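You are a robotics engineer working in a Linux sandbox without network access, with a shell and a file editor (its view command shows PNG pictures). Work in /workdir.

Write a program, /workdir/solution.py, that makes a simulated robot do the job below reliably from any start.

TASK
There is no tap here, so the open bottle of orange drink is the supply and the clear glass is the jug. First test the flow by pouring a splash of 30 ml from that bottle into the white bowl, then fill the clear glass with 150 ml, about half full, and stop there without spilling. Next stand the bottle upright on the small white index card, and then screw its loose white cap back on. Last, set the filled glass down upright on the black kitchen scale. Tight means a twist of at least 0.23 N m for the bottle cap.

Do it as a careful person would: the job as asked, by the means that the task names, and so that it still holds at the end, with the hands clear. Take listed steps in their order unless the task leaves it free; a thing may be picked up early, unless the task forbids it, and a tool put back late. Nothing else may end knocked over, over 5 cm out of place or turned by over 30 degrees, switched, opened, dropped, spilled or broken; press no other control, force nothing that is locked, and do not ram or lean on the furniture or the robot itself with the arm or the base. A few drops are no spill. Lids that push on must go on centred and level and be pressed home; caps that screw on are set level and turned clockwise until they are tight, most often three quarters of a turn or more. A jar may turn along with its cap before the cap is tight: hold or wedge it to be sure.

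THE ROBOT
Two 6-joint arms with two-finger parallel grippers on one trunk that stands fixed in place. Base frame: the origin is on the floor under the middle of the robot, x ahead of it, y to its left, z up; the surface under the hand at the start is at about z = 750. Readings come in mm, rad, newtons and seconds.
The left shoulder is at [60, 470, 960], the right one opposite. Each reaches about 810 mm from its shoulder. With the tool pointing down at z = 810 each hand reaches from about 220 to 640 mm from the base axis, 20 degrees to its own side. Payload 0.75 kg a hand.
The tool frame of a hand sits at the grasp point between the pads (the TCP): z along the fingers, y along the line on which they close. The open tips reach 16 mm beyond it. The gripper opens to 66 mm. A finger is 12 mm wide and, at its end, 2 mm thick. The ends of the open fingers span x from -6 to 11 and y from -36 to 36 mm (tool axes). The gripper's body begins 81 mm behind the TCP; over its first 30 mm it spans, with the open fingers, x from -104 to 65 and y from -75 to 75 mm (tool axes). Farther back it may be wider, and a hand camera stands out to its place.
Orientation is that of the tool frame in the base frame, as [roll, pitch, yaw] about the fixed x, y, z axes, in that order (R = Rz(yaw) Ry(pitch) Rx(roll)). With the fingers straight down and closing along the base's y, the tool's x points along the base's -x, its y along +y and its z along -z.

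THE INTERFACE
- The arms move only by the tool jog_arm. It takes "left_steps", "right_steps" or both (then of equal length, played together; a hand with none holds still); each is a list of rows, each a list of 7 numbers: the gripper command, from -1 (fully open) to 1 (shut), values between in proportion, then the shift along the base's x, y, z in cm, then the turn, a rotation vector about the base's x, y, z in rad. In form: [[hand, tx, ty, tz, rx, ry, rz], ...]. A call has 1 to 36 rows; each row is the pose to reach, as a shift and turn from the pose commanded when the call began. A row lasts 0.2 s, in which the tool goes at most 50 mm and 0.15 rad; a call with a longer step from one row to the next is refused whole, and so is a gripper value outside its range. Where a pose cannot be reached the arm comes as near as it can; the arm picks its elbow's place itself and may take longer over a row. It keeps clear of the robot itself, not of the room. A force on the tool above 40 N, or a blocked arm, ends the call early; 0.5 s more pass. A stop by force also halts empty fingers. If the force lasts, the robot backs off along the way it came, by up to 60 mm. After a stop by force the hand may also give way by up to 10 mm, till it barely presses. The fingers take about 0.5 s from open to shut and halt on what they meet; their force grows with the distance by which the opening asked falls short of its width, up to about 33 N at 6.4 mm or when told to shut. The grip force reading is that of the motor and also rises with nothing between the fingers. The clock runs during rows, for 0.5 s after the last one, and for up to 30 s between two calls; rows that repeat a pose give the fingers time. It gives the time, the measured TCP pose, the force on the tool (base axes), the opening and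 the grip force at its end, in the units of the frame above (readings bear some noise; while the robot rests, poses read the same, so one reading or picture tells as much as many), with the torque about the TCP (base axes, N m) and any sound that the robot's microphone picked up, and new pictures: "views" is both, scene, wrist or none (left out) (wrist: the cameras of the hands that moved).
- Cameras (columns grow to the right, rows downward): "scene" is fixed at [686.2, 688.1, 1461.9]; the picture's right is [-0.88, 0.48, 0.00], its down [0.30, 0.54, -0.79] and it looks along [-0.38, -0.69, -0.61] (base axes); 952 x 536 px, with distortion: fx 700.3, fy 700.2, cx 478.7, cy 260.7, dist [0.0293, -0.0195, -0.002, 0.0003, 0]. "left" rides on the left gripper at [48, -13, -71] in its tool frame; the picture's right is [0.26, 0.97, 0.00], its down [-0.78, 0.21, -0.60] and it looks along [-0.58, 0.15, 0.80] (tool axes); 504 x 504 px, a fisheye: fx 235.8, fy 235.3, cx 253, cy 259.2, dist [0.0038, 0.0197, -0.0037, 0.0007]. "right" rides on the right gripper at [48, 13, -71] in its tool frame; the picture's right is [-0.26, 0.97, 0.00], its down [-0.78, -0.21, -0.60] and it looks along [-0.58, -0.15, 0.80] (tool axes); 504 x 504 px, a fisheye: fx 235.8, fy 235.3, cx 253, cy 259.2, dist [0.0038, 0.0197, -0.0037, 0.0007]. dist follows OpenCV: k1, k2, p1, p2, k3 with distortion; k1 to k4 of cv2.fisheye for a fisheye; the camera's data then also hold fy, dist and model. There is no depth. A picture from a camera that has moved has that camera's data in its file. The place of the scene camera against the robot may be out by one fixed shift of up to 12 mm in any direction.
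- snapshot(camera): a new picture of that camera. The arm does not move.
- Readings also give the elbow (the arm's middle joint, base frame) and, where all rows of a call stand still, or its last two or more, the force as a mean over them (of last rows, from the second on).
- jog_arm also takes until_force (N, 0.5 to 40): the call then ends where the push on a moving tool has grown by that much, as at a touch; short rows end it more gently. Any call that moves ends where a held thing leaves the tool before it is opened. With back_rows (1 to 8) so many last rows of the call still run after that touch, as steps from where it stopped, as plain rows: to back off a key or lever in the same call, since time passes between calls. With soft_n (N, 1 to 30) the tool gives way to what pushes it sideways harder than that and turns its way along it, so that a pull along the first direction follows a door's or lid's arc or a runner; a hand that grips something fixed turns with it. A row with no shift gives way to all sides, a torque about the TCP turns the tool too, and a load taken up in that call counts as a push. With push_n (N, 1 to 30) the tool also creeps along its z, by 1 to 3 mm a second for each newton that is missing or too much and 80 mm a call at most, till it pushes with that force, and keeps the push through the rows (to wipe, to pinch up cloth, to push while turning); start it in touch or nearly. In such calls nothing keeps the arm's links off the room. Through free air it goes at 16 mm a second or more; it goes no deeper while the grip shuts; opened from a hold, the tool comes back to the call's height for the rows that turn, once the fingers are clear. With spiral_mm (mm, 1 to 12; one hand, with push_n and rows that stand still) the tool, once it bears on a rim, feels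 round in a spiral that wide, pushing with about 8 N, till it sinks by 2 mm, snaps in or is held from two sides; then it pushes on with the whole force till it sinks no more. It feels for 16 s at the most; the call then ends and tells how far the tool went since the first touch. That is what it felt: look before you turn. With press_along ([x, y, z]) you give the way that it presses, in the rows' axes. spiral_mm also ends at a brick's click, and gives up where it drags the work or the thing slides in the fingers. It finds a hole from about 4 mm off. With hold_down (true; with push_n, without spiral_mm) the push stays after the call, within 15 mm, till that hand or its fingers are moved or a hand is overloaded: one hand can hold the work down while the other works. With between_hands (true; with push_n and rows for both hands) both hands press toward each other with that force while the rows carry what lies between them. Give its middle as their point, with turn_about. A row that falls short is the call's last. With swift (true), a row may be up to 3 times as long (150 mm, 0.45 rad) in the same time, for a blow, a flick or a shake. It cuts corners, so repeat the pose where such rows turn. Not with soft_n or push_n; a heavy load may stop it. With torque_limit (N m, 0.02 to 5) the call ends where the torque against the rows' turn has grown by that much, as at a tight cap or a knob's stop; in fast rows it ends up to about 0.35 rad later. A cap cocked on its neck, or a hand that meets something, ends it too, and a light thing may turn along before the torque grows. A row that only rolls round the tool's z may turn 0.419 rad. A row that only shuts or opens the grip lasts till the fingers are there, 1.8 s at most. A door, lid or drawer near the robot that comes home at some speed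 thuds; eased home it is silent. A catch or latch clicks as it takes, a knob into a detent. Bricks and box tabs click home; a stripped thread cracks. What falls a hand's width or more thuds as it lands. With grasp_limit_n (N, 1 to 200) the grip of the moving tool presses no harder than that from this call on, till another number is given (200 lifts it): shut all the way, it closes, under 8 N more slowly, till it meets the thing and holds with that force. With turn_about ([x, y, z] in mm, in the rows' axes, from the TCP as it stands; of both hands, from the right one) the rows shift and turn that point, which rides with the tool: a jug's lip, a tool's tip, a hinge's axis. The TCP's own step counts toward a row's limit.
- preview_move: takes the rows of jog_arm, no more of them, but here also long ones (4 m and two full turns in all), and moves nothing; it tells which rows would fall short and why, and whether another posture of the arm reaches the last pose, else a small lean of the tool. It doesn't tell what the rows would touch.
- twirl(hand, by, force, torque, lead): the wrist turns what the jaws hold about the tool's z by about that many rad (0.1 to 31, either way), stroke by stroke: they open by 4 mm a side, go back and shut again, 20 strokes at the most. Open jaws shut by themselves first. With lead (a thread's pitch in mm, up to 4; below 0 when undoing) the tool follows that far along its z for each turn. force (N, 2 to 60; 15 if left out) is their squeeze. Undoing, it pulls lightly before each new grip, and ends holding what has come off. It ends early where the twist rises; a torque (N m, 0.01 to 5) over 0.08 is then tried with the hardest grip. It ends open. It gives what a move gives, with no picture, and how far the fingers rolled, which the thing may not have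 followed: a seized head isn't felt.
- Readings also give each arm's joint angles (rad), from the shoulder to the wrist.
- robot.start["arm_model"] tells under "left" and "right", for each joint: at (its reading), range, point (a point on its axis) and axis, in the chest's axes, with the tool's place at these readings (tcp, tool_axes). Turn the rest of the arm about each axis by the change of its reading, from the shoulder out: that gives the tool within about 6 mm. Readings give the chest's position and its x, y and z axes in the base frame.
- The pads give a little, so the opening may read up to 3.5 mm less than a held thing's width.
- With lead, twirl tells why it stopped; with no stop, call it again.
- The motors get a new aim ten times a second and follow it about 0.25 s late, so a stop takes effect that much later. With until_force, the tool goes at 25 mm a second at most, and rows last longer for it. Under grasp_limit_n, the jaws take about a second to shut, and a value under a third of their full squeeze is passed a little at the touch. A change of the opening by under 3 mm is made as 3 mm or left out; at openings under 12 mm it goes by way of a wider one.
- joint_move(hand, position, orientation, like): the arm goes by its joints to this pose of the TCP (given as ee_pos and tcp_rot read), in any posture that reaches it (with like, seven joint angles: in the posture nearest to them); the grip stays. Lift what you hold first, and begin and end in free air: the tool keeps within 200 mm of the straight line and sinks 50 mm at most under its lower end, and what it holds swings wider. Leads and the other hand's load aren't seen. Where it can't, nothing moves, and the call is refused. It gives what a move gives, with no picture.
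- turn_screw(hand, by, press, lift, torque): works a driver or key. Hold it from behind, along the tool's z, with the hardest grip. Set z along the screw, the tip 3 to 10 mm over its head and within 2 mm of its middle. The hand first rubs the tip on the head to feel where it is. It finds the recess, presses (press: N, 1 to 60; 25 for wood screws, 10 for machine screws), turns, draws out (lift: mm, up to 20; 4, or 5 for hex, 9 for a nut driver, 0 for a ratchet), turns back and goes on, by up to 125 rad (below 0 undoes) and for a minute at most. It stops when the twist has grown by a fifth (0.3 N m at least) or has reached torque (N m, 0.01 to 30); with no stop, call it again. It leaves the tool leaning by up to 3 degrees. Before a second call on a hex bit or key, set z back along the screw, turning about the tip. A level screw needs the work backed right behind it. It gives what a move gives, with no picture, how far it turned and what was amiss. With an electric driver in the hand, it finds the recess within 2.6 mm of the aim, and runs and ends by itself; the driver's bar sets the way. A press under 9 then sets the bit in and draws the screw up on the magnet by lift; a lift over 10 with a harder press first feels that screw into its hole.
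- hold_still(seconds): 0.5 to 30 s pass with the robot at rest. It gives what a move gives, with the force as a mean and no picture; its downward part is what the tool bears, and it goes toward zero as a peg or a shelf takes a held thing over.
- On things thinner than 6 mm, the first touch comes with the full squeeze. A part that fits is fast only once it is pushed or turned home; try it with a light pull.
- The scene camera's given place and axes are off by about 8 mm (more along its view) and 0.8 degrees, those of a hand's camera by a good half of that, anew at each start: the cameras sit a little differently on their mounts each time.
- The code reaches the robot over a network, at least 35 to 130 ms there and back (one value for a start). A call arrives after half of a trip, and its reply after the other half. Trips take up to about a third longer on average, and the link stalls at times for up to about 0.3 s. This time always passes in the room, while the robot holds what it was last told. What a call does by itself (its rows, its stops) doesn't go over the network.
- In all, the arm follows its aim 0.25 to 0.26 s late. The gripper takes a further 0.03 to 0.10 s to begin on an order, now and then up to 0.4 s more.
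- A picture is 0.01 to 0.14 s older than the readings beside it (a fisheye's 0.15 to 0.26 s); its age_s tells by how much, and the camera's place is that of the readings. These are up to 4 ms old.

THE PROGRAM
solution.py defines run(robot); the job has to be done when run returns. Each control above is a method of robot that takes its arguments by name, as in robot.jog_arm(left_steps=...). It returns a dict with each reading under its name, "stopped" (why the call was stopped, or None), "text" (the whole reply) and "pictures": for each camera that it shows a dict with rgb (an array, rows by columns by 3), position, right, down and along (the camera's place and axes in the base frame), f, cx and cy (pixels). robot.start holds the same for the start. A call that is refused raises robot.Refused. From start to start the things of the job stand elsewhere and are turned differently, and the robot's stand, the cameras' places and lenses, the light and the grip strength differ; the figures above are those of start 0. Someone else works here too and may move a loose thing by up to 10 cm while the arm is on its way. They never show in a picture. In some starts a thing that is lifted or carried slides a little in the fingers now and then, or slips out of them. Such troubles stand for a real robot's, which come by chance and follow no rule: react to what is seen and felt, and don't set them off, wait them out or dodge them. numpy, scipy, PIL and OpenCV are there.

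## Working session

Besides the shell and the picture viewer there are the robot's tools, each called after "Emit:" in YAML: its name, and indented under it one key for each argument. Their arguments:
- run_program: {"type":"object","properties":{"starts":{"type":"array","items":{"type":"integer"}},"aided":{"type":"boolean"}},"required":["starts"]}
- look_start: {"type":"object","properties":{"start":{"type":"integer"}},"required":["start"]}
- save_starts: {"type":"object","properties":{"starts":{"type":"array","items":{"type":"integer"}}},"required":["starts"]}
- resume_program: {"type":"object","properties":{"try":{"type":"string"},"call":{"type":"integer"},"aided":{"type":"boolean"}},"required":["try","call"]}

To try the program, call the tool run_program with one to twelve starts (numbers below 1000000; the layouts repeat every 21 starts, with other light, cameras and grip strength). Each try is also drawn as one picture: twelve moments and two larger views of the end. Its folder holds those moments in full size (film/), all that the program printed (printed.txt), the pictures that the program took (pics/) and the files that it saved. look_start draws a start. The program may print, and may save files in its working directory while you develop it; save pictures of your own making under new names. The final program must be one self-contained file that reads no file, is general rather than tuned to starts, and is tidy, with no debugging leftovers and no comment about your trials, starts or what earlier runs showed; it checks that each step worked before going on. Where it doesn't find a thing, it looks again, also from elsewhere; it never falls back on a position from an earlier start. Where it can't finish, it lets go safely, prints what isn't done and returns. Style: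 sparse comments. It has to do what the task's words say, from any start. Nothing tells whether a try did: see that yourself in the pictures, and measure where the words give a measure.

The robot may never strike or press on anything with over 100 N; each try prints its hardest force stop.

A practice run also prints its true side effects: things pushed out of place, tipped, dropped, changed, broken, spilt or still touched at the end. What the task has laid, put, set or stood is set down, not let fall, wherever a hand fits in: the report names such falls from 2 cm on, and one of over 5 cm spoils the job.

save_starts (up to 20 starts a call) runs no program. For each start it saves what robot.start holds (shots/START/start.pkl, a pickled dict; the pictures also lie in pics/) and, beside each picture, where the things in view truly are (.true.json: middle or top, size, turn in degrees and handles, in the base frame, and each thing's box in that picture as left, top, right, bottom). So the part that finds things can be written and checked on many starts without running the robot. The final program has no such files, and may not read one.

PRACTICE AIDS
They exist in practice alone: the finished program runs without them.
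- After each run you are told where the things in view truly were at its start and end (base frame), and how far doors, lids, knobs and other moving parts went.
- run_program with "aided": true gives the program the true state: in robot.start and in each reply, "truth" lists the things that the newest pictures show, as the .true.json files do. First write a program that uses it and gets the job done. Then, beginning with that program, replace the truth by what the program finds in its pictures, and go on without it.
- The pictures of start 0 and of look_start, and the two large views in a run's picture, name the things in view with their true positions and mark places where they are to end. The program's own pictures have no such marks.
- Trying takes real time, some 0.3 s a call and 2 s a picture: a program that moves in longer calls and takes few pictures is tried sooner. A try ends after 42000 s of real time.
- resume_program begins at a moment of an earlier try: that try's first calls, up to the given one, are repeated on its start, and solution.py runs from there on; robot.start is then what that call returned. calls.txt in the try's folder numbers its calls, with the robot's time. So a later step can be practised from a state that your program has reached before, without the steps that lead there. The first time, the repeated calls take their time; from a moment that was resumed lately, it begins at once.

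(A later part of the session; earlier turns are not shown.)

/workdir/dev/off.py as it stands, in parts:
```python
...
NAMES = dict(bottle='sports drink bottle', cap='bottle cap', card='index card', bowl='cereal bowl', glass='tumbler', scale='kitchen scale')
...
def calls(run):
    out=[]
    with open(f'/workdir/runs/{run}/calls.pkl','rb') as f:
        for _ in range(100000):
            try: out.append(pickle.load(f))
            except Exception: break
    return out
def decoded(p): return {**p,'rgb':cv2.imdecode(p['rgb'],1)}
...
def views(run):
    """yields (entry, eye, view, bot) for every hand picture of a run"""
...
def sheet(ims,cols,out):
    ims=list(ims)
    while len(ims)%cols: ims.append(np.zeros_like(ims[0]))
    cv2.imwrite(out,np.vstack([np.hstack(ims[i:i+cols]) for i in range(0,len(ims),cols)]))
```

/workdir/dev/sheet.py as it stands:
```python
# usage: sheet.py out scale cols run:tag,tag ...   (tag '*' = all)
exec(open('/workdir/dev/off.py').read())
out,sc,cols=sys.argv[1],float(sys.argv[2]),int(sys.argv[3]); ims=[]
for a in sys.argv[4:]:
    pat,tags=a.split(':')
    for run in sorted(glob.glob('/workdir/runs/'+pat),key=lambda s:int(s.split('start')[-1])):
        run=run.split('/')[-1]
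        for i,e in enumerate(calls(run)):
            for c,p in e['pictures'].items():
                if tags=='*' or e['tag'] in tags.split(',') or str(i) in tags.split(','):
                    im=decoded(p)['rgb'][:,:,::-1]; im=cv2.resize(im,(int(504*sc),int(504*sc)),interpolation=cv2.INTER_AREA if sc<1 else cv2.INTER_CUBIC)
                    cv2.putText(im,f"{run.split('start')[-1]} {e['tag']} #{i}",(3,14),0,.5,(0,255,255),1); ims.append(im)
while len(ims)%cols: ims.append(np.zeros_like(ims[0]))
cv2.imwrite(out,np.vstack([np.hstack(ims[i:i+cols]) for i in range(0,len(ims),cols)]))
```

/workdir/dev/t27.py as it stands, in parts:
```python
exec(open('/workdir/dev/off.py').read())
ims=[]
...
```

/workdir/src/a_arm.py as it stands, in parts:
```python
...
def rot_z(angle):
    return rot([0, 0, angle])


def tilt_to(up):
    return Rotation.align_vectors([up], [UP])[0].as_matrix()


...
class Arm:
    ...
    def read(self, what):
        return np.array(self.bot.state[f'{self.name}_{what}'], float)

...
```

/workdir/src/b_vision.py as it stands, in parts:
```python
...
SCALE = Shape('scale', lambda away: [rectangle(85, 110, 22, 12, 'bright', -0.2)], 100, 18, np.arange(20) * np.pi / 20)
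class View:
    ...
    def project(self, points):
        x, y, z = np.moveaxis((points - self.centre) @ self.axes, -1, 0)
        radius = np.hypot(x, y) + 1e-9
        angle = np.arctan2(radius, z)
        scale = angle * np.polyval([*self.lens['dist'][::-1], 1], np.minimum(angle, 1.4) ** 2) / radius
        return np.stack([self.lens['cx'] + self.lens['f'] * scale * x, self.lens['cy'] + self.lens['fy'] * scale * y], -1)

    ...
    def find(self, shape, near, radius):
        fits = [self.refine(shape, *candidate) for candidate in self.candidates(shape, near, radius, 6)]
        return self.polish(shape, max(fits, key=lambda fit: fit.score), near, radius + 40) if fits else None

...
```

View /workdir/view/w1.png

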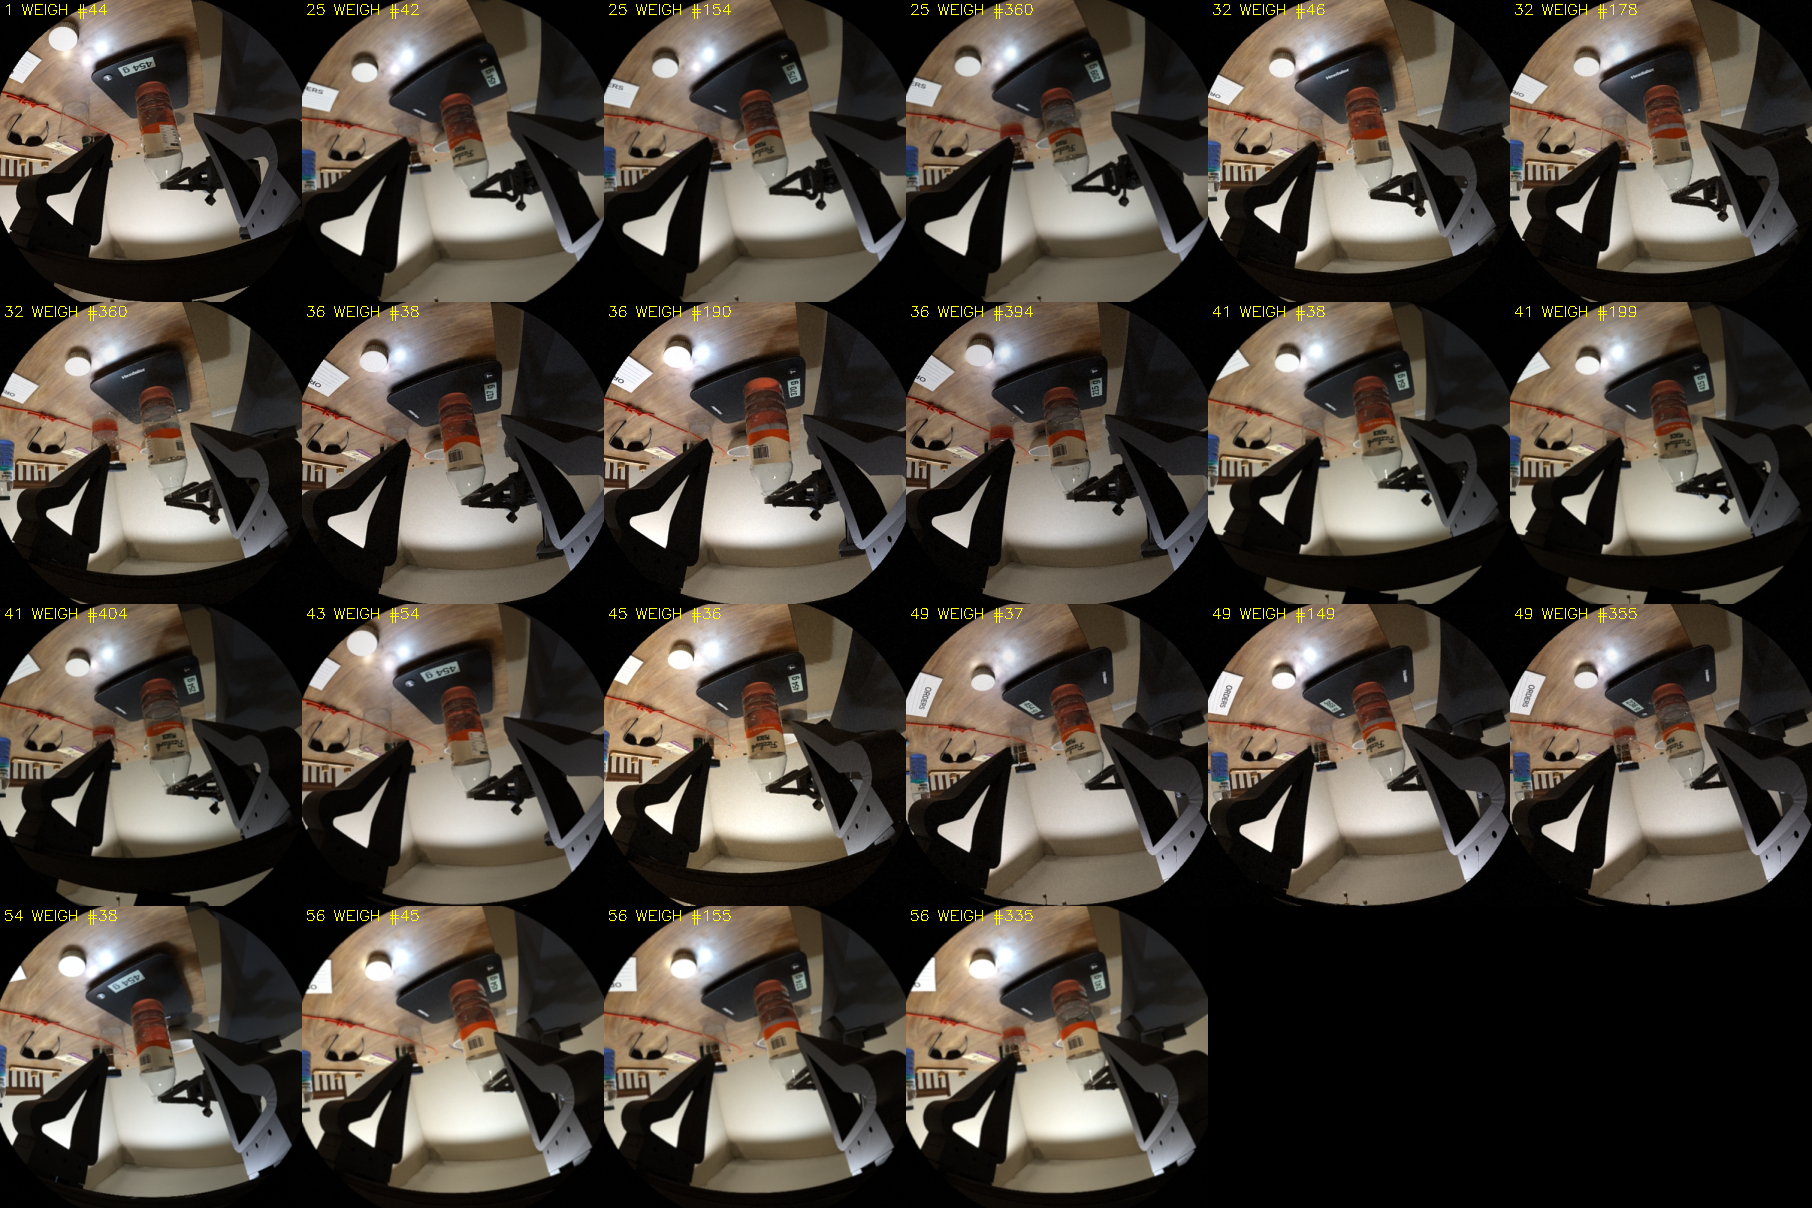

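```bash
cd /workdir; cat > dev/t28.py <<'EOF'
exec(open('/workdir/dev/off.py').read())
ims=[]
for run in sorted(glob.glob('/workdir/runs/'+sys.argv[1]),key=lambda s:int(s.split('start')[-1])):
    run=run.split('/')[-1]
    for e,eye,v,b in views(run):
        if e['tag'] in('WEIGH','WEIGH2'):
            t=e['truth'][NAMES['scale']]; S=np.array(t['centre'],float); S[2]=768; yaw=np.radians(t['yaw'])
            s=v.find(SCALE,S,40); P=s.place if s else S; T=tilt_to(s.up) if s else np.eye(3)
            u,w=np.meshgrid(np.arange(-75,75,0.6),np.arange(-30,-125,-0.6))
            pts=P+np.stack([u,w,0*u],-1)@(T@rot_z(yaw)).T
            uv=v.project(pts).astype(np.float32); im=cv2.remap(v.lens['rgb'][:,:,::-1],uv[...,0],uv[...,1],cv2.INTER_CUBIC)
            cv2.putText(im,f"{run.split('start')[-1]} {e['tag'][5:]} #{e['i']}",(3,14),0,.5,(0,255,255),1); ims.append(im)
sheet(ims,6,'/workdir/view/w2.png')
EOF
python3 dev/t28.py '021_*'
```

```text
(no output)
```

View /workdir/view/w2.png

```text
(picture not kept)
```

```bash
cd /workdir
for s in 25 36 49 56 41 32; do echo "== $s"; grep "gauge B" runs/021_start$s/log.txt | awk '{printf "#%s t%s %sml %s/%s u%s w%s | ", $3,$4,$6,$8,$9,$11,$NF} END {print ""}'; done
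```

```text
== 25
#70 t107.8 0.08ml 67.25/65 u0 w201 | #71 t107.8 0.08ml 67.25/65 u0 w203 | #73 t109.1 0.17ml 68.21/66 u0 w206 | #75 t110.0 0.15ml 69.21/67 u0 w209 | #77 t111.0 0.23ml 70.59/69 u0 w212 | #79 t112.0 0.24ml 71.78/70 u0 w215 | #81 t112.9 0.22ml 72.66/71 u0 w218 | #83 t113.9 0.1ml 74.1/72 u0 w271 | #85 t114.9 0.14ml 74.7/73 u0 w369 | #87 t115.8 0.13ml 75.04/73 u0 w459 | #89 t116.8 0.0ml 75.63/74 u0 w552 | #91 t117.7 0.0ml 75.96/74 u0 w629 | #93 t118.7 0.0ml 76.86/75 u0 w713 | #95 t119.7 0.0ml 76.89/75 u0 w793 | #97 t120.6 0.0ml 77.7/76 u0 w885 | #99 t121.6 0.0ml 77.99/76 u0 w976 | #101 t122.6 0.0ml 78.55/77 u0 w1049 | #103 t123.5 0.0ml 79.47/78 u0 w1144 | #105 t124.5 0.0ml 79.6/78 u0 w1241 | #107 t125.4 0.0ml 80.36/79 u0 w1347 | #109 t126.5 0.0ml 80.73/79 u0 w1463 | #111 t127.5 0.0ml 81.56/80 u0 w1584 | #113 t128.4 0.0ml 81.82/80 u0 w1719 | #115 t129.4 0.75ml 82.41/81 u0 w1855 | #117 t130.3 2.28ml 83.09/81 u0 w1995 | #119 t131.3 9.3ml 83.05/81 u0 w2138 | #121 t132.2 15.6ml 83.18/81 u0 w2308 | #123 t133.4 16.71ml 83.12/81 u0 w2447 | #125 t134.3 18.36ml 83.12/81 u0 w2581 | #127 t135.3 17.97ml 83.53/82 u0 w2719 | #129 t136.3 21.47ml 84.02/82 u0 w2857 | #131 t137.2 22.4ml 84.62/83 u0 w3000 | #133 t138.2 28.51ml 85.19/83 u0 w3148 | #136 t141.4 29.75ml 82.04/80 u0 w3519 | 
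== 36
#69 t99.0 7.0ml 66.75/55 u0 w193 | #70 t99.0 6.46ml 66.75/55 u0 w195 | #72 t100.0 5.5ml 68.09/56 u0 w198 | #74 t100.9 2.83ml 68.54/57 u0 w201 | #76 t101.9 0.0ml 70.18/58 u0 w205 | #78 t102.8 0.0ml 71.16/59 u0 w208 | #80 t103.7 0.0ml 72.38/61 u0 w211 | #82 t104.6 0.0ml 73.78/62 u0 w214 | #84 t105.4 0.0ml 74.15/62 u0 w217 | #86 t106.3 0.0ml 74.79/63 u0 w220 | #88 t107.1 0.0ml 75.18/63 u0 w224 | #90 t108.0 0.0ml 75.38/64 u0 w228 | #92 t108.8 0.0ml 75.98/64 u0 w231 | #94 t109.7 0.0ml 76.64/65 u0 w234 | #96 t110.5 0.0ml 77.07/65 u0 w237 | #98 t111.3 0.0ml 77.4/66 u0 w240 | #100 t112.2 0.0ml 78.58/67 u0 w243 | #102 t113.0 0.0ml 78.41/66 u0 w246 | #104 t113.9 0.0ml 79.1/67 u0 w250 | #106 t114.7 0.0ml 79.72/68 u0 w253 | #108 t115.6 0.0ml 80.0/68 u0 w256 | #110 t116.5 0.0ml 80.82/69 u0 w259 | #112 t117.4 0.0ml 81.27/69 u0 w262 | #114 t118.2 0.0ml 82.2/70 u0 w265 | #116 t119.0 0.0ml 82.49/71 u0 w268 | #118 t119.9 0.0ml 83.08/71 u0 w298 | #120 t120.7 0.0ml 83.88/72 u0 w389 | #122 t121.6 0.0ml 84.29/72 u0 w474 | #124 t122.4 0.0ml 84.58/73 u0 w565 | #126 t123.3 0.0ml 85.19/73 u0 w657 | #128 t124.1 0.0ml 85.87/74 u0 w754 | #130 t125.0 0.0ml 85.99/74 u0 w856 | #132 t125.8 0.0ml 86.63/75 u0 w924 | #134 t126.7 0.0ml 87.15/75 u0 w1023 | #136 t127.5 0.0ml 87.56/76 u0 w1123 | #138 t128.4 0.0ml 88.07/76 u0 w1215 | #140 t129.2 0.0ml 88.69/77 u0 w1306 | #142 t130.1 0.0ml 89.48/77 u0 w1402 | #144 t130.9 0.0ml 89.38/77 u0 w1451 | #146 t131.8 0.0ml 90.03/78 u0 w1513 | #148 t132.6 0.0ml 90.49/79 u0 w1611 | #150 t133.6 0.0ml 91.26/79 u0 w1722 | #152 t134.4 0.0ml 91.76/80 u0 w1833 | #154 t135.2 0.0ml 92.48/81 u0 w1956 | #156 t136.1 2.37ml 93.1/81 u0 w2090 | #158 t136.9 9.69ml 93.84/82 u0 w2224 | #160 t137.8 14.87ml 93.84/82 u0 w2364 | #162 t138.7 17.35ml 93.95/82 u0 w2491 | #164 t139.5 19.03ml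 93.95/82 u0 w2620 | #166 t140.4 17.63ml 94.37/83 u0 w2748 | #168 t141.2 26.0ml 94.77/83 u0 w2883 | #171 t144.2 25.75ml 91.9/80 u0 w3295 | 
== 49
#62 t95.9 4.61ml 67.06/67 u0 w182 | #63 t95.9 4.17ml 67.06/67 u0 w184 | #65 t97.1 3.04ml 67.84/68 u0 w187 | #67 t98.1 0.0ml 69.27/69 u0 w190 | #69 t99.2 0.0ml 70.58/71 u0 w193 | #71 t100.1 0.0ml 71.4/71 u0 w202 | #73 t101.1 0.0ml 72.84/73 u0 w283 | #75 t102.1 0.0ml 73.77/74 u0 w383 | #77 t103.1 0.0ml 74.55/74 u0 w482 | #79 t104.0 0.0ml 74.8/75 u0 w557 | #81 t105.0 0.0ml 75.62/75 u0 w636 | #83 t106.1 0.0ml 76.14/76 u0 w742 | #85 t107.0 0.0ml 76.49/76 u0 w837 | #87 t108.0 0.0ml 76.84/77 u0 w921 | #89 t109.0 0.0ml 77.83/78 u0 w1009 | #91 t110.0 0.0ml 78.39/78 u0 w1114 | #93 t111.0 0.0ml 78.85/79 u0 w1226 | #95 t111.9 0.0ml 78.48/78 u0 w1343 | #97 t112.9 0.0ml 79.57/79 u0 w1450 | #99 t113.9 0.0ml 80.11/80 u0 w1574 | #101 t114.9 0.0ml 80.71/80 u0 w1728 | #103 t115.9 0.0ml 81.41/81 u0 w1880 | #105 t116.9 5.58ml 81.3/81 u0 w2030 | #107 t117.8 9.82ml 81.8/82 u0 w2175 | #109 t118.8 12.35ml 81.81/82 u0 w2322 | #111 t119.8 17.82ml 81.97/82 u0 w2470 | #113 t120.8 16.19ml 81.88/82 u0 w2612 | #115 t121.7 18.13ml 82.33/82 u0 w2751 | #117 t122.7 20.74ml 82.73/82 u1 w2893 | #119 t123.7 27.04ml 83.75/84 u0 w3038 | #122 t126.9 21.01ml 80.17/80 u0 w3478 | #124 t128.2 27.57ml 82.28/82 u0 w3660 | #126 t129.2 26.82ml 82.85/83 u0 w3770 | #128 t130.2 30.25ml 83.53/83 u1 w3883 | #131 t133.4 29.09ml 80.06/80 u2 w4248 | 
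== 56
#66 t99.0 4.94ml 67.02/65 u0 w188 | #67 t99.0 5.69ml 67.02/65 u0 w189 | #69 t100.4 5.12ml 68.3/67 u0 w193 | #71 t101.4 3.28ml 68.97/67 u0 w195 | #73 t102.4 1.28ml 70.4/69 u0 w198 | #75 t103.6 0.0ml 71.68/70 u0 w202 | #77 t104.6 0.0ml 72.7/71 u0 w205 | #79 t105.7 0.0ml 73.89/72 u0 w239 | #81 t106.8 0.0ml 74.59/73 u0 w342 | #83 t107.8 0.0ml 74.88/73 u0 w415 | #85 t108.8 0.0ml 74.99/73 u0 w482 | #87 t109.8 0.0ml 75.91/74 u0 w573 | #89 t110.8 0.0ml 76.59/75 u0 w663 | #91 t111.9 0.0ml 77.16/76 u0 w748 | #93 t112.9 0.0ml 77.0/75 u0 w850 | #95 t113.9 0.0ml 77.68/76 u0 w942 | #97 t114.9 0.0ml 78.42/77 u0 w1051 | #99 t115.9 0.0ml 79.22/78 u0 w1160 | #101 t116.9 0.0ml 79.45/78 u0 w1271 | #103 t117.8 0.0ml 80.08/78 u0 w1382 | #105 t118.8 0.0ml 79.8/78 u0 w1493 | #107 t119.8 0.0ml 81.06/80 u0 w1610 | #109 t120.8 0.0ml 81.57/80 u0 w1742 | #111 t121.8 0.0ml 82.38/81 u0 w1885 | #113 t122.8 0.4ml 82.84/81 u0 w2033 | #115 t123.8 6.39ml 83.41/82 u0 w2184 | #117 t124.8 13.51ml 83.01/81 u0 w2339 | #119 t125.8 12.39ml 82.9/81 u0 w2483 | #121 t126.8 15.47ml 82.9/81 u0 w2622 | #123 t127.8 17.89ml 82.9/81 u0 w2763 | #125 t128.7 17.47ml 82.9/81 u0 w2901 | #127 t129.7 18.6ml 82.78/81 u0 w3035 | #129 t130.8 18.23ml 83.7/82 u0 w3186 | #131 t131.8 21.06ml 83.99/82 u0 w3332 | #133 t132.8 24.58ml 84.79/83 u0 w3478 | #136 t136.8 28.61ml 81.65/80 u0 w3939 | 
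== 41
#65 t93.8 8.1ml 67.23/66 u0 w204 | #66 t93.8 7.7ml 67.23/66 u0 w223 | #68 t94.9 7.51ml 68.56/67 u0 w248 | #70 t95.8 6.73ml 69.31/68 u0 w252 | #72 t96.7 5.2ml 70.43/69 u0 w255 | #74 t97.5 3.64ml 71.6/70 u0 w259 | #76 t98.4 0.0ml 72.87/71 u0 w262 | #78 t99.4 0.0ml 74.03/72 u0 w305 | #80 t100.2 0.0ml 74.33/73 u0 w401 | #82 t101.1 0.0ml 74.82/73 u0 w488 | #84 t102.0 0.0ml 75.3/74 u0 w580 | #86 t102.8 0.0ml 75.97/74 u0 w669 | #88 t103.7 0.0ml 76.62/75 u1 w757 | #90 t104.6 0.0ml 76.88/75 u2 w845 | #92 t105.5 0.0ml 77.32/76 u3 w941 | #94 t106.3 0.0ml 78.02/76 u4 w1029 | #97 t109.4 0.0ml 75.05/73 u5 w1214 | #115 t127.5 0.0ml 67.15/66 u0 w1392 | #116 t127.5 0.0ml 67.15/66 u0 w1394 | #118 t128.7 6.17ml 68.36/67 u0 w1398 | #120 t129.6 5.84ml 69.52/68 u0 w1402 | #122 t130.5 5.71ml 69.52/68 u0 w1405 | #124 t131.4 4.55ml 70.87/70 u0 w1409 | #126 t132.3 3.91ml 72.02/71 u0 w1412 | #128 t133.2 1.51ml 73.24/72 u0 w1445 | #130 t134.3 0.0ml 74.76/73 u0 w1548 | #132 t135.2 0.0ml 74.76/73 u0 w1593 | #134 t136.1 0.0ml 75.24/74 u0 w1655 | #136 t136.9 0.0ml 76.0/75 u0 w1731 | #138 t137.8 0.0ml 76.53/75 u0 w1830 | #140 t138.6 0.0ml 77.1/76 u0 w1902 | #142 t139.5 0.0ml 77.21/76 u0 w1988 | #144 t140.4 0.0ml 77.74/77 u0 w2075 | #146 t141.2 0.0ml 78.4/77 u0 w2158 | #148 t142.1 0.0ml 79.32/78 u0 w2259 | #150 t143.0 0.0ml 79.46/78 u0 w2354 | #152 t143.9 0.0ml 80.4/79 u0 w2461 | #154 t144.8 0.0ml 80.64/79 u0 w2568 | #156 t145.7 0.0ml 81.41/80 u0 w2684 | #158 t146.6 0.0ml 81.77/81 u0 w2811 | #160 t147.4 1.89ml 81.9/81 u0 w2941 | #162 t148.3 6.99ml 82.94/82 u0 w3074 | #164 t149.2 15.61ml 83.05/82 u0 w3201 | #167 t153.0 18.48ml 79.86/79 u0 w3631 | #169 t154.3 18.48ml 82.01/81 u0 w3731 | #171 t155.2 17.65ml 82.63/81 u0 w3819 | #173 t156.0 21.12ml 83.16/82 u0 w3918 | #175 t156.9 21.95ml 83.7/82 u0 w4025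 | #177 t157.8 22.63ml 84.13/83 u0 w4136 | #179 t158.7 29.63ml 84.91/83 u0 w4249 | #182 t161.7 29.56ml 81.48/80 u0 w4584 | 
== 32
#74 t115.4 7.72ml 66.47/64 u0 w209 | #75 t115.4 11.29ml 66.47/64 u0 w211 | #77 t116.5 6.85ml 67.9/66 u0 w214 | #79 t117.5 4.92ml 68.75/66 u0 w218 | #81 t118.6 2.94ml 70.09/68 u0 w221 | #83 t119.7 0.05ml 71.04/69 u0 w224 | #85 t120.7 0.0ml 72.26/70 u0 w228 | #87 t121.8 0.0ml 73.4/71 u0 w231 | #89 t122.8 0.0ml 73.89/72 u0 w235 | #91 t123.9 0.0ml 74.42/72 u0 w238 | #93 t124.9 0.0ml 74.61/72 u0 w241 | #95 t125.9 0.0ml 75.64/73 u0 w243 | #97 t127.1 0.0ml 76.02/74 u0 w289 | #99 t128.1 0.0ml 76.77/74 u0 w399 | #101 t129.1 0.0ml 77.08/75 u0 w499 | #103 t130.2 0.0ml 77.55/75 u0 w602 | #105 t131.3 0.0ml 78.31/76 u0 w695 | #107 t132.3 0.0ml 78.63/76 u0 w816 | #109 t133.4 0.0ml 79.21/77 u0 w940 | #111 t134.5 0.0ml 79.54/77 u0 w1061 | #113 t135.5 0.0ml 80.28/78 u0 w1186 | #115 t136.7 0.0ml 80.35/78 u0 w1320 | #117 t137.7 0.0ml 81.18/79 u0 w1443 | #119 t138.7 0.0ml 81.71/79 u0 w1569 | #121 t139.8 0.0ml 82.12/80 u0 w1705 | #123 t140.8 0.0ml 82.79/80 u0 w1856 | #125 t141.8 0.63ml 83.62/81 u0 w2010 | #127 t142.9 6.48ml 83.79/81 u0 w2165 | #129 t143.9 9.67ml 83.83/81 u0 w2320 | #131 t144.9 10.68ml 83.94/81 u0 w2472 | #133 t145.9 15.04ml 84.87/82 u0 w2626 | #135 t147.0 19.19ml 85.13/83 u0 w2778 | #137 t148.0 24.79ml 85.24/83 u0 w2922 | #140 t151.5 21.82ml 81.98/79 u0 w3381 | #142 t153.0 22.98ml 83.88/81 u0 w3538 | #144 t154.0 21.07ml 84.08/82 u0 w3670 | #146 t155.0 27.38ml 84.81/82 u0 w3786 | #149 t158.5 23.33ml 81.94/79 u0 w4092 | #151 t159.9 26.98ml 84.2/82 u0 w4224 | #153 t161.0 26.12ml 84.3/82 u0 w4352 | #155 t162.0 28.11ml 84.76/82 u0 w4478 | #157 t163.3 28.67ml 85.63/83 u0 w4618 | #160 t166.7 27.6ml 82.3/80 u0 w4908 | 
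```

```bash
cd /workdir; python3 dev/sheet.py view/p1.png 0.75 5 '021_start25:68,112,114,116,118,120,124,128,132,135' '021_start36:67,153,155,157,159,161,163,165,167,170'
```

```text
(no output)
```

View /workdir/view/p1.png

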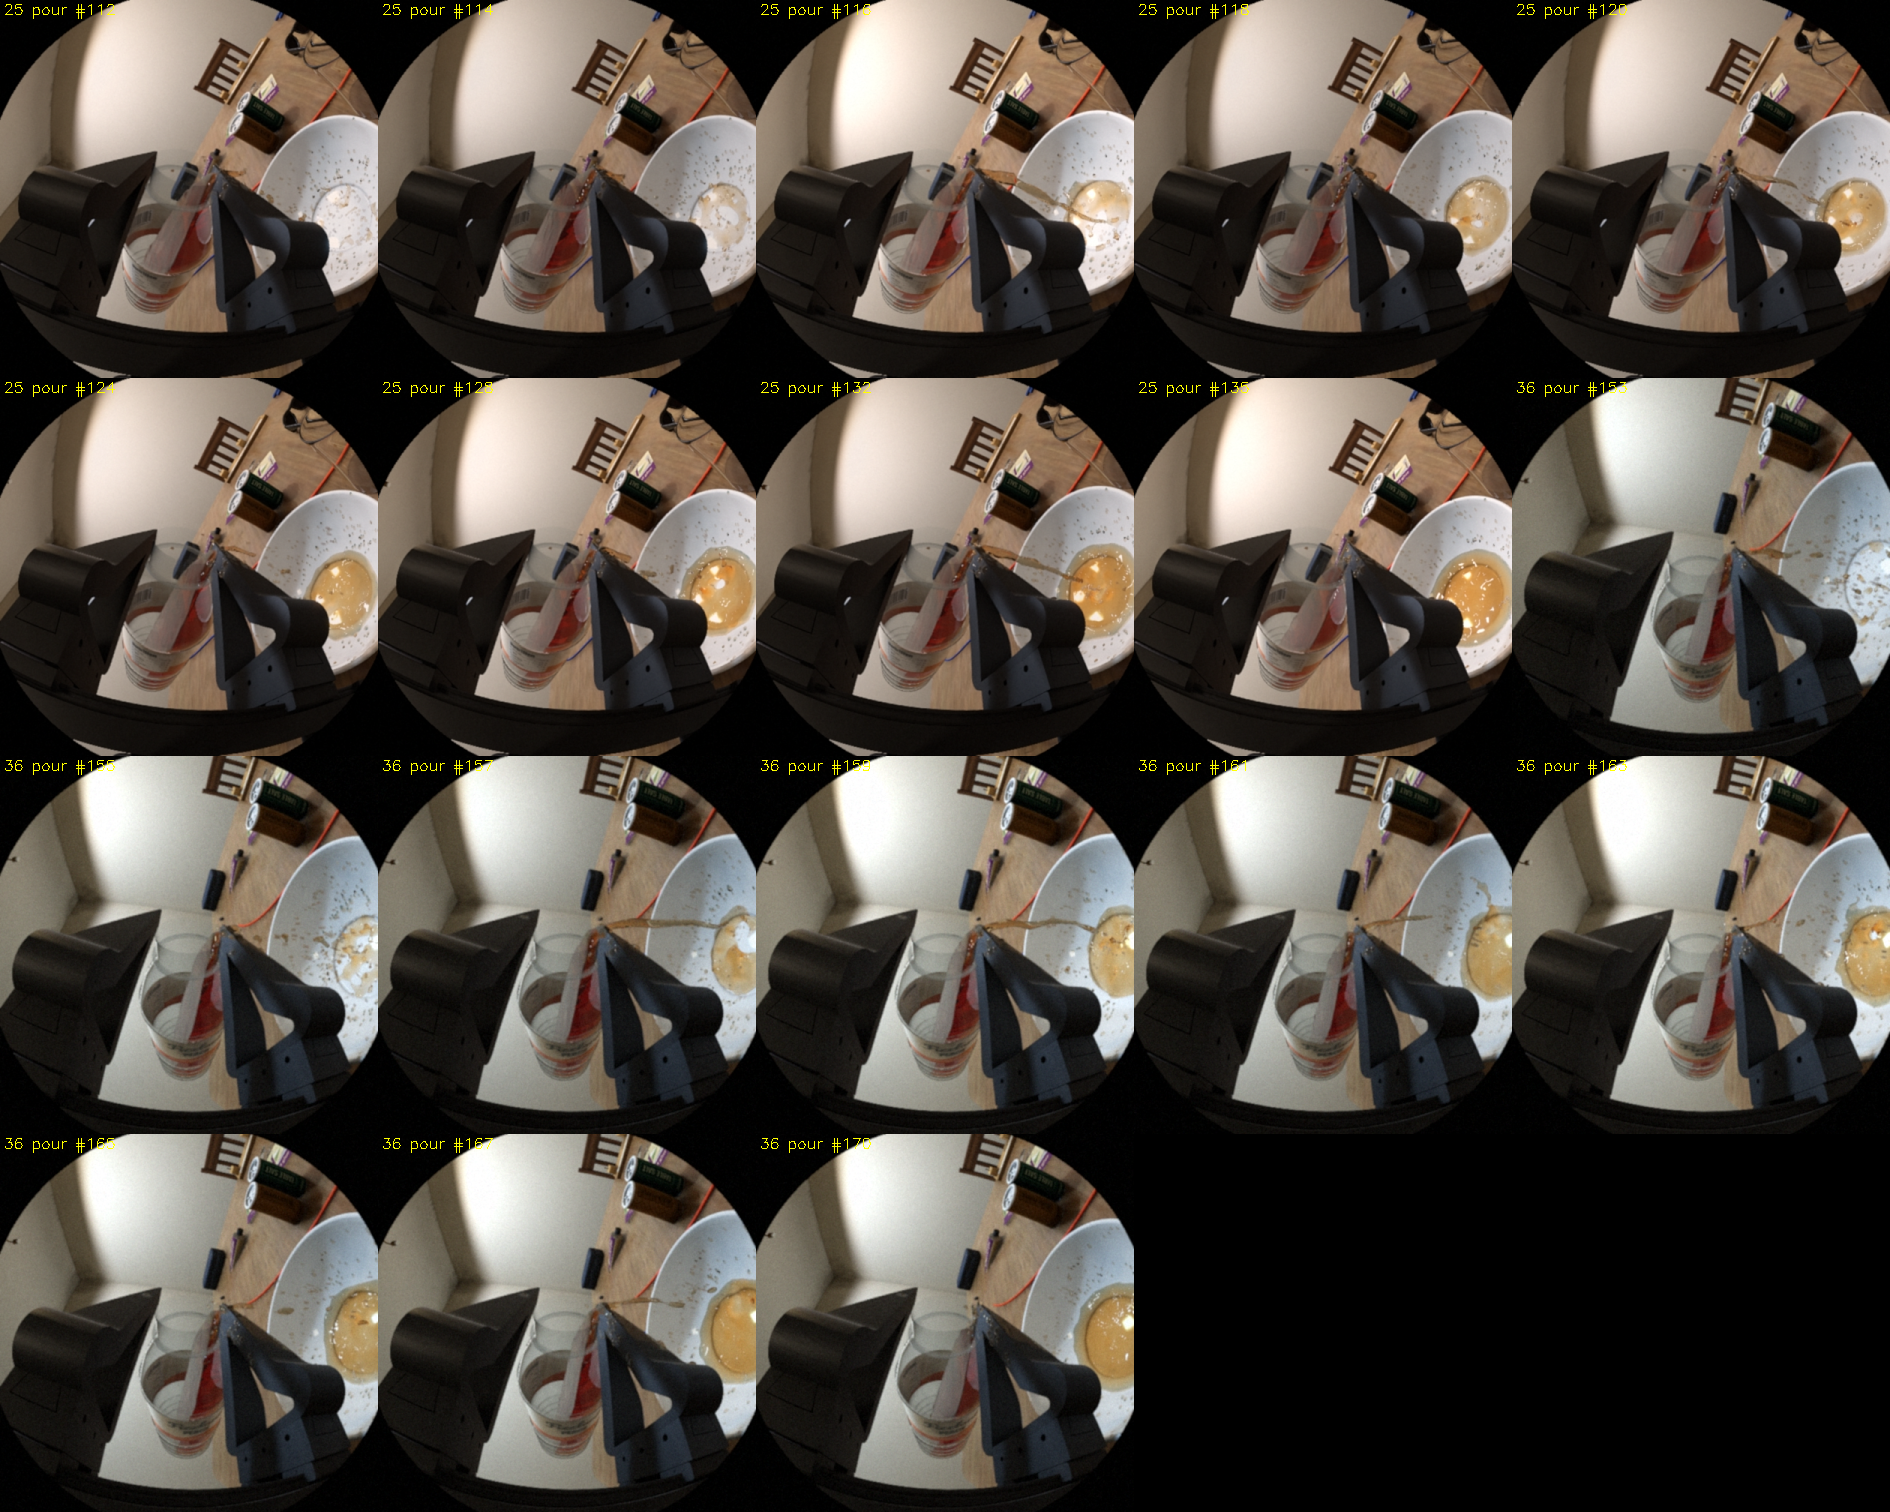

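```bash
cd /workdir; for s in 25 36 49 56 41 32; do echo "== $s"; grep "gauge G" runs/021_start$s/log.txt | awk '{printf "#%s t%.0f %.0fml %.1f/%s u%s w%s | ", $3,$4,$6,$8,$9,$11,$NF} END {print ""}' | sed 's/ u0//g'; done
```

```text
== 25
#184 t215 0ml 67.0/63 w3865 | #186 t215 0ml 67.0/63 w3869 | #189 t217 0ml 68.2/65 w3874 | #192 t218 0ml 69.4/66 w3880 | #195 t219 0ml 70.0/66 w3886 | #198 t220 0ml 71.3/68 w3893 | #201 t221 0ml 72.5/69 w3899 | #204 t222 0ml 73.6/70 w3905 | #207 t223 0ml 74.0/70 w3910 | #210 t224 0ml 74.9/71 w3916 | #213 t226 0ml 75.3/72 w3921 | #216 t227 0ml 75.8/72 w3927 | #219 t228 0ml 76.1/72 w3933 | #222 t229 0ml 76.9/73 w3938 | #225 t230 0ml 77.5/74 w3944 | #228 t231 0ml 77.9/74 w3950 | #231 t232 0ml 78.4/75 w3995 | #234 t233 0ml 78.9/75 w4088 | #237 t234 0ml 79.5/76 w4156 | #240 t236 0ml 79.8/76 w4226 | #243 t237 0ml 80.7/77 w4320 | #246 t238 0ml 81.0/77 w4384 | #249 t239 0ml 81.4/78 w4446 | #252 t240 0ml 81.8/78 w4515 | #255 t241 0ml 82.5/79 w4590 | #258 t242 0ml 83.0/79 w4649 | #261 t243 0ml 83.5/80 w4721 | #264 t244 0ml 83.8/80 w4792 | #267 t246 0ml 84.7/81 w4859 | #270 t247 0ml 85.2/81 w4916 | #273 t248 0ml 85.8/82 w5007 | #276 t249 0ml 86.0/82 w5112 | #279 t250 0ml 86.7/83 w5223 | #282 t251 0ml 87.3/84 w5337 | #285 t252 1ml 87.7/84 w5457 | #288 t253 0ml 88.5/85 w5592 | #291 t254 16ml 89.0/85 w5716 | #294 t255 0ml 89.5/86 w5834 | #297 t256 13ml 90.3/87 w5961 | #300 t258 48ml 90.8/87 w6092 | #303 t259 49ml 90.9/87 w6221 | #306 t260 65ml 91.0/87 w6347 | #309 t261 91ml 91.6/88 w6473 | #312 t262 84ml 91.6/88 w6594 | #315 t263 102ml 92.6/89 w6715 | #318 t264 110ml 92.8/89 w6842 | #321 t265 127ml 92.9/89 w6964 | #325 t270 134ml 89.4/86 w7368 | #328 t271 134ml 91.7/88 w7470 | #331 t272 132ml 92.1/89 w7522 | #334 t273 142ml 93.0/90 w7571 | #337 t274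 149ml 93.1/90 w7638 | #341 t278 147ml 89.4/86 w7759 | 
== 36
#229 t231 0ml 66.9/68 w3774 | #231 t231 0ml 66.9/68 w3778 | #234 t232 0ml 68.1/69 w3783 | #237 t233 0ml 69.5/70 w3789 | #240 t234 0ml 70.3/71 w3794 | #243 t235 0ml 71.3/72 w3799 | #246 t236 0ml 72.6/74 w3804 | #249 t237 0ml 73.9/75 w3809 | #252 t238 0ml 74.3/75 w3814 | #255 t239 0ml 74.7/76 w3819 | #258 t240 0ml 75.4/76 w3824 | #261 t240 0ml 75.7/77 w3863 | #264 t242 0ml 76.3/77 w3941 | #267 t242 0ml 76.8/78 w4023 | #270 t243 0ml 77.1/78 w4105 | #273 t244 0ml 77.6/79 w4184 | #276 t245 0ml 78.3/79 w4248 | #279 t246 0ml 79.0/80 w4316 | #282 t247 0ml 79.8/81 w4386 | #285 t248 0ml 79.9/81 w4466 | #288 t249 0ml 80.5/81 w4544 | #291 t250 0ml 81.0/82 w4622 | #294 t251 0ml 81.5/82 w4715 | #297 t252 0ml 82.1/83 w4814 | #300 t253 0ml 82.9/84 w4908 | #303 t254 0ml 83.3/84 w5006 | #306 t255 0ml 83.9/85 w5107 | #309 t256 2ml 84.6/85 w5210 | #312 t256 13ml 85.1/86 w5317 | #315 t257 24ml 85.7/87 w5429 | #318 t258 41ml 85.8/87 w5540 | #321 t259 52ml 85.9/87 w5652 | #324 t260 62ml 85.8/87 w5760 | #327 t261 73ml 85.9/87 w5867 | #330 t262 82ml 85.9/87 w5976 | #333 t263 82ml 86.0/87 w6087 | #336 t264 87ml 86.5/87 w6196 | #339 t265 87ml 87.1/88 w6308 | #342 t266 115ml 87.4/88 w6420 | #345 t267 113ml 87.4/88 w6529 | #348 t268 111ml 87.5/88 w6639 | #351 t268 121ml 88.1/89 w6751 | #354 t270 124ml 88.4/89 w6862 | #357 t270 144ml 88.4/89 w6974 | #361 t273 137ml 85.2/86 w7237 | #364 t275 137ml 87.5/88 w7331 | #367 t276 145ml 88.1/89 w7401 | #370 t277 148ml 88.2/89 w7464 | #374 t280 142ml 85.0/86 w7630 | 
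== 49
#191 t224 0ml 65.8/66 w4645 | #193 t224 0ml 65.8/66 w4648 | #196 t226 0ml 67.1/67 w4655 | #199 t227 0ml 68.0/68 w4660 | #202 t228 0ml 69.3/69 w4667 | #205 t229 0ml 70.4/70 w4672 | #208 t230 0ml 71.6/72 w4678 | #211 t232 0ml 72.8/73 w4684 | #214 t233 0ml 74.0/74 w4691 | #217 t234 0ml 73.5/73 w4697 | #220 t235 0ml 75.4/75 w4703 | #223 t236 0ml 74.5/74 w4709 | #226 t238 0ml 76.2/76 w4752 | #229 t239 0ml 75.6/75 w4836 | #232 t240 0ml 77.0/77 w4929 | #235 t241 0ml 77.5/77 w5009 | #238 t242 0ml 78.0/78 w5074 | #241 t243 0ml 78.9/79 w5154 | #244 t244 0ml 78.2/78 w5222 | #247 t246 0ml 79.7/80 w5304 | #250 t247 0ml 79.3/79 w5395 | #253 t248 0ml 80.8/81 w5475 | #256 t249 0ml 81.4/81 w5567 | #259 t250 0ml 80.9/81 w5669 | #262 t251 0ml 82.4/82 w5767 | #265 t252 0ml 81.9/82 w5880 | #268 t254 0ml 83.4/83 w5991 | #271 t255 5ml 84.0/84 w6116 | #274 t256 18ml 84.5/84 w6243 | #277 t257 33ml 85.3/85 w6371 | #280 t258 27ml 85.4/85 w6498 | #283 t259 44ml 85.8/86 w6624 | #286 t260 73ml 86.3/86 w6752 | #289 t261 79ml 86.3/86 w6884 | #292 t262 80ml 86.3/86 w7016 | #295 t264 96ml 87.0/87 w7144 | #298 t265 98ml 87.7/88 w7277 | #301 t266 122ml 87.8/88 w7409 | #304 t267 129ml 87.8/88 w7523 | #308 t271 120ml 85.0/85 w7754 | #311 t272 127ml 86.8/87 w7802 | #314 t273 129ml 87.5/87 w7857 | #317 t275 131ml 88.1/88 w7908 | #320 t276 138ml 88.5/88 w7957 | #323 t277 145ml 88.6/88 w8008 | #327 t280 141ml 84.8/85 w8096 | #330 t282 146ml 87.5/87 w8139 | #333 t283 153ml 88.0/88 w8185 | #337 t286 145ml 84.7/85 w8280 | 
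== 56
#184 t213 0ml 67.2/65 w4716 | #186 t213 0ml 67.2/65 w4720 | #189 t215 0ml 68.5/67 w4726 | #192 t216 0ml 69.6/68 w4732 | #195 t217 0ml 70.8/69 w4738 | #198 t218 0ml 71.7/70 w4745 | #201 t220 0ml 73.0/71 w4751 | #204 t221 0ml 73.9/72 w4758 | #207 t222 0ml 74.5/73 w4764 | #210 t223 0ml 75.1/73 w4770 | #213 t224 0ml 75.3/74 w4776 | #216 t225 0ml 76.0/74 w4782 | #219 t226 0ml 76.8/75 w4811 | #222 t228 0ml 77.0/75 w4906 | #225 t229 0ml 77.5/76 w5001 | #228 t230 0ml 78.2/76 w5075 | #231 t231 0ml 79.0/77 w5158 | #234 t232 0ml 79.5/78 w5228 | #237 t234 0ml 79.6/78 w5313 | #240 t235 0ml 80.2/78 w5401 | #243 t236 0ml 80.7/79 w5502 | #246 t237 0ml 81.4/80 w5584 | #249 t238 0ml 82.3/80 w5684 | #252 t239 0ml 82.2/80 w5776 | #255 t240 0ml 82.8/81 w5844 | #258 t242 0ml 83.7/82 w5948 | #261 t243 0ml 83.9/82 w6053 | #264 t244 0ml 84.5/83 w6166 | #267 t245 0ml 85.2/83 w6290 | #270 t246 2ml 85.7/84 w6420 | #273 t247 8ml 86.0/84 w6547 | #276 t248 19ml 86.5/85 w6681 | #279 t250 24ml 86.9/85 w6820 | #282 t251 23ml 87.8/86 w6958 | #285 t252 55ml 88.5/87 w7097 | #288 t253 79ml 88.6/87 w7241 | #291 t254 82ml 88.6/87 w7380 | #294 t255 87ml 88.6/87 w7501 | #297 t256 110ml 89.2/87 w7606 | #300 t258 107ml 89.2/87 w7707 | #303 t259 123ml 89.6/88 w7791 | #306 t260 123ml 90.0/88 w7868 | #309 t261 126ml 90.0/88 w7937 | #312 t262 148ml 90.5/89 w8003 | #316 t266 143ml 86.9/85 w8126 | 
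== 41
#231 t237 0ml 67.7/65 w4939 | #233 t237 0ml 67.7/65 w4942 | #236 t238 0ml 68.1/65 w4948 | #239 t239 0ml 70.0/67 w4953 | #242 t240 0ml 71.3/68 w4959 | #245 t241 0ml 71.8/69 w4964 | #248 t242 0ml 73.5/71 w4969 | #251 t243 0ml 73.9/71 w4975 | #254 t244 0ml 74.8/72 w4980 | #257 t245 0ml 74.6/72 w4986 | #260 t246 0ml 75.5/73 w4991 | #263 t247 0ml 75.8/73 w4997 | #266 t248 0ml 76.7/74 w5002 | #269 t249 0ml 77.1/74 w5008 | #272 t250 0ml 77.7/75 w5018 | #275 t251 0ml 78.0/75 w5100 | #278 t252 0ml 78.8/76 w5182 | #281 t253 0ml 78.9/76 w5250 | #284 t254 0ml 79.7/77 w5339 | #287 t255 0ml 80.2/77 w5420 | #290 t256 0ml 80.5/77 w5480 | #293 t257 0ml 81.1/78 w5557 | #296 t258 0ml 82.2/79 w5635 | #299 t258 0ml 82.2/79 w5711 | #302 t260 0ml 82.7/80 w5793 | #305 t260 0ml 83.4/80 w5874 | #308 t261 0ml 84.2/81 w5959 | #311 t262 0ml 84.3/81 w6027 | #314 t263 0ml 85.0/82 w6111 | #317 t264 0ml 85.1/82 w6196 | #320 t265 0ml 86.1/83 w6286 | #323 t266 0ml 86.7/84 w6402 | #326 t267 11ml 86.8/84 w6517 | #329 t268 33ml 87.5/84 w6629 | #332 t269 26ml 87.7/84 w6747 | #335 t270 23ml 88.1/85 w6863 | #338 t271 37ml 88.8/86 w6994 | #341 t272 66ml 89.1/86 w7116 | #344 t273 57ml 89.1/86 w7236 | #347 t274 82ml 89.2/86 w7351 | #350 t275 98ml 89.9/87 w7458 | #353 t276 97ml 89.9/87 w7546 | #356 t277 110ml 90.6/87 w7636 | #359 t278 118ml 90.8/88 w7719 | #362 t279 125ml 91.0/88 w7786 | #365 t280 130ml 91.0/88 w7850 | #368 t281 137ml 91.1/88 w7907 | #372 t285 131ml 88.0/85 w8076 | #375 t286 131ml 89.9/87 w8116 | #378 t287 132ml 90.8/88 w8158 | #381 t288 145ml 91.2/88 w8199 | #385 t291 152ml 88.2/85 w8297 | 
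== 32
#207 t243 0ml 67.0/66 w5258 | #209 t243 0ml 67.0/66 w5262 | #212 t245 0ml 68.4/67 w5268 | #215 t246 0ml 69.7/69 w5275 | #218 t248 0ml 70.7/70 w5281 | #221 t249 0ml 71.9/71 w5288 | #224 t250 0ml 73.1/72 w5295 | #227 t251 0ml 74.3/73 w5301 | #230 t252 0ml 74.8/74 w5307 | #233 t254 0ml 75.0/74 w5314 | #236 t255 0ml 75.8/75 w5320 | #239 t256 0ml 76.2/75 w5326 | #242 t258 0ml 76.6/75 w5333 | #245 t259 0ml 77.4/76 w5394 | #248 t260 0ml 77.2/76 w5486 | #251 t261 0ml 78.3/77 w5570 | #254 t262 0ml 78.6/77 w5664 | #257 t264 0ml 79.7/78 w5736 | #260 t265 0ml 79.4/78 w5851 | #263 t266 0ml 80.0/79 w5916 | #266 t267 0ml 80.8/80 w6006 | #269 t268 0ml 81.7/80 w6101 | #272 t270 0ml 81.8/81 w6176 | #275 t271 0ml 82.2/81 w6246 | #278 t272 0ml 82.7/82 w6344 | #281 t273 0ml 83.3/82 w6445 | #284 t275 0ml 84.2/83 w6553 | #287 t276 0ml 84.3/83 w6675 | #290 t277 0ml 85.2/84 w6812 | #293 t278 5ml 85.8/85 w6956 | #296 t279 4ml 86.0/85 w7100 | #299 t281 19ml 86.8/86 w7246 | #302 t282 24ml 87.1/86 w7396 | #305 t283 50ml 87.5/86 w7528 | #308 t284 54ml 87.5/86 w7643 | #311 t286 63ml 87.7/86 w7746 | #314 t287 82ml 88.0/87 w7833 | #317 t288 80ml 87.9/87 w7916 | #320 t289 97ml 88.7/87 w7986 | #323 t290 106ml 89.3/88 w8061 | #326 t292 118ml 89.5/88 w8139 | #329 t293 119ml 89.4/88 w8214 | #332 t294 128ml 89.8/89 w8271 | #335 t295 125ml 90.3/89 w8330 | #338 t296 143ml 91.2/90 w8389 | #342 t300 147ml 87.5/86 w8514 | 
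```

```bash
cd /workdir; cat > dev/t29.py <<'EOF'
exec(open('/workdir/dev/off.py').read())
ims=[]
for s in (25,36,49,56,41,32):
    C=calls(f'021_start{s}')
    G=[e for e in C if e['tag']=='GG' and 'right' in e['pictures']]
    for k in (0,len(G)-14,len(G)-9,len(G)-1):
        im=decoded(G[k]['pictures']['right'])['rgb'][:,:,::-1][60:380,90:410]; im=cv2.resize(im,None,fx=1.0,fy=1.0,interpolation=cv2.INTER_CUBIC)[::-1,::-1].copy()
        cv2.putText(im,f"{s} t{G[k]['t']:.0f}",(3,14),0,.5,(0,255,255),1); ims.append(im)
sheet([ims[i*4+j] for j in range(4) for i in range(6)],6,'/workdir/view/g1.png')
EOF
python3 dev/t29.py
```

```text
(no output)
```

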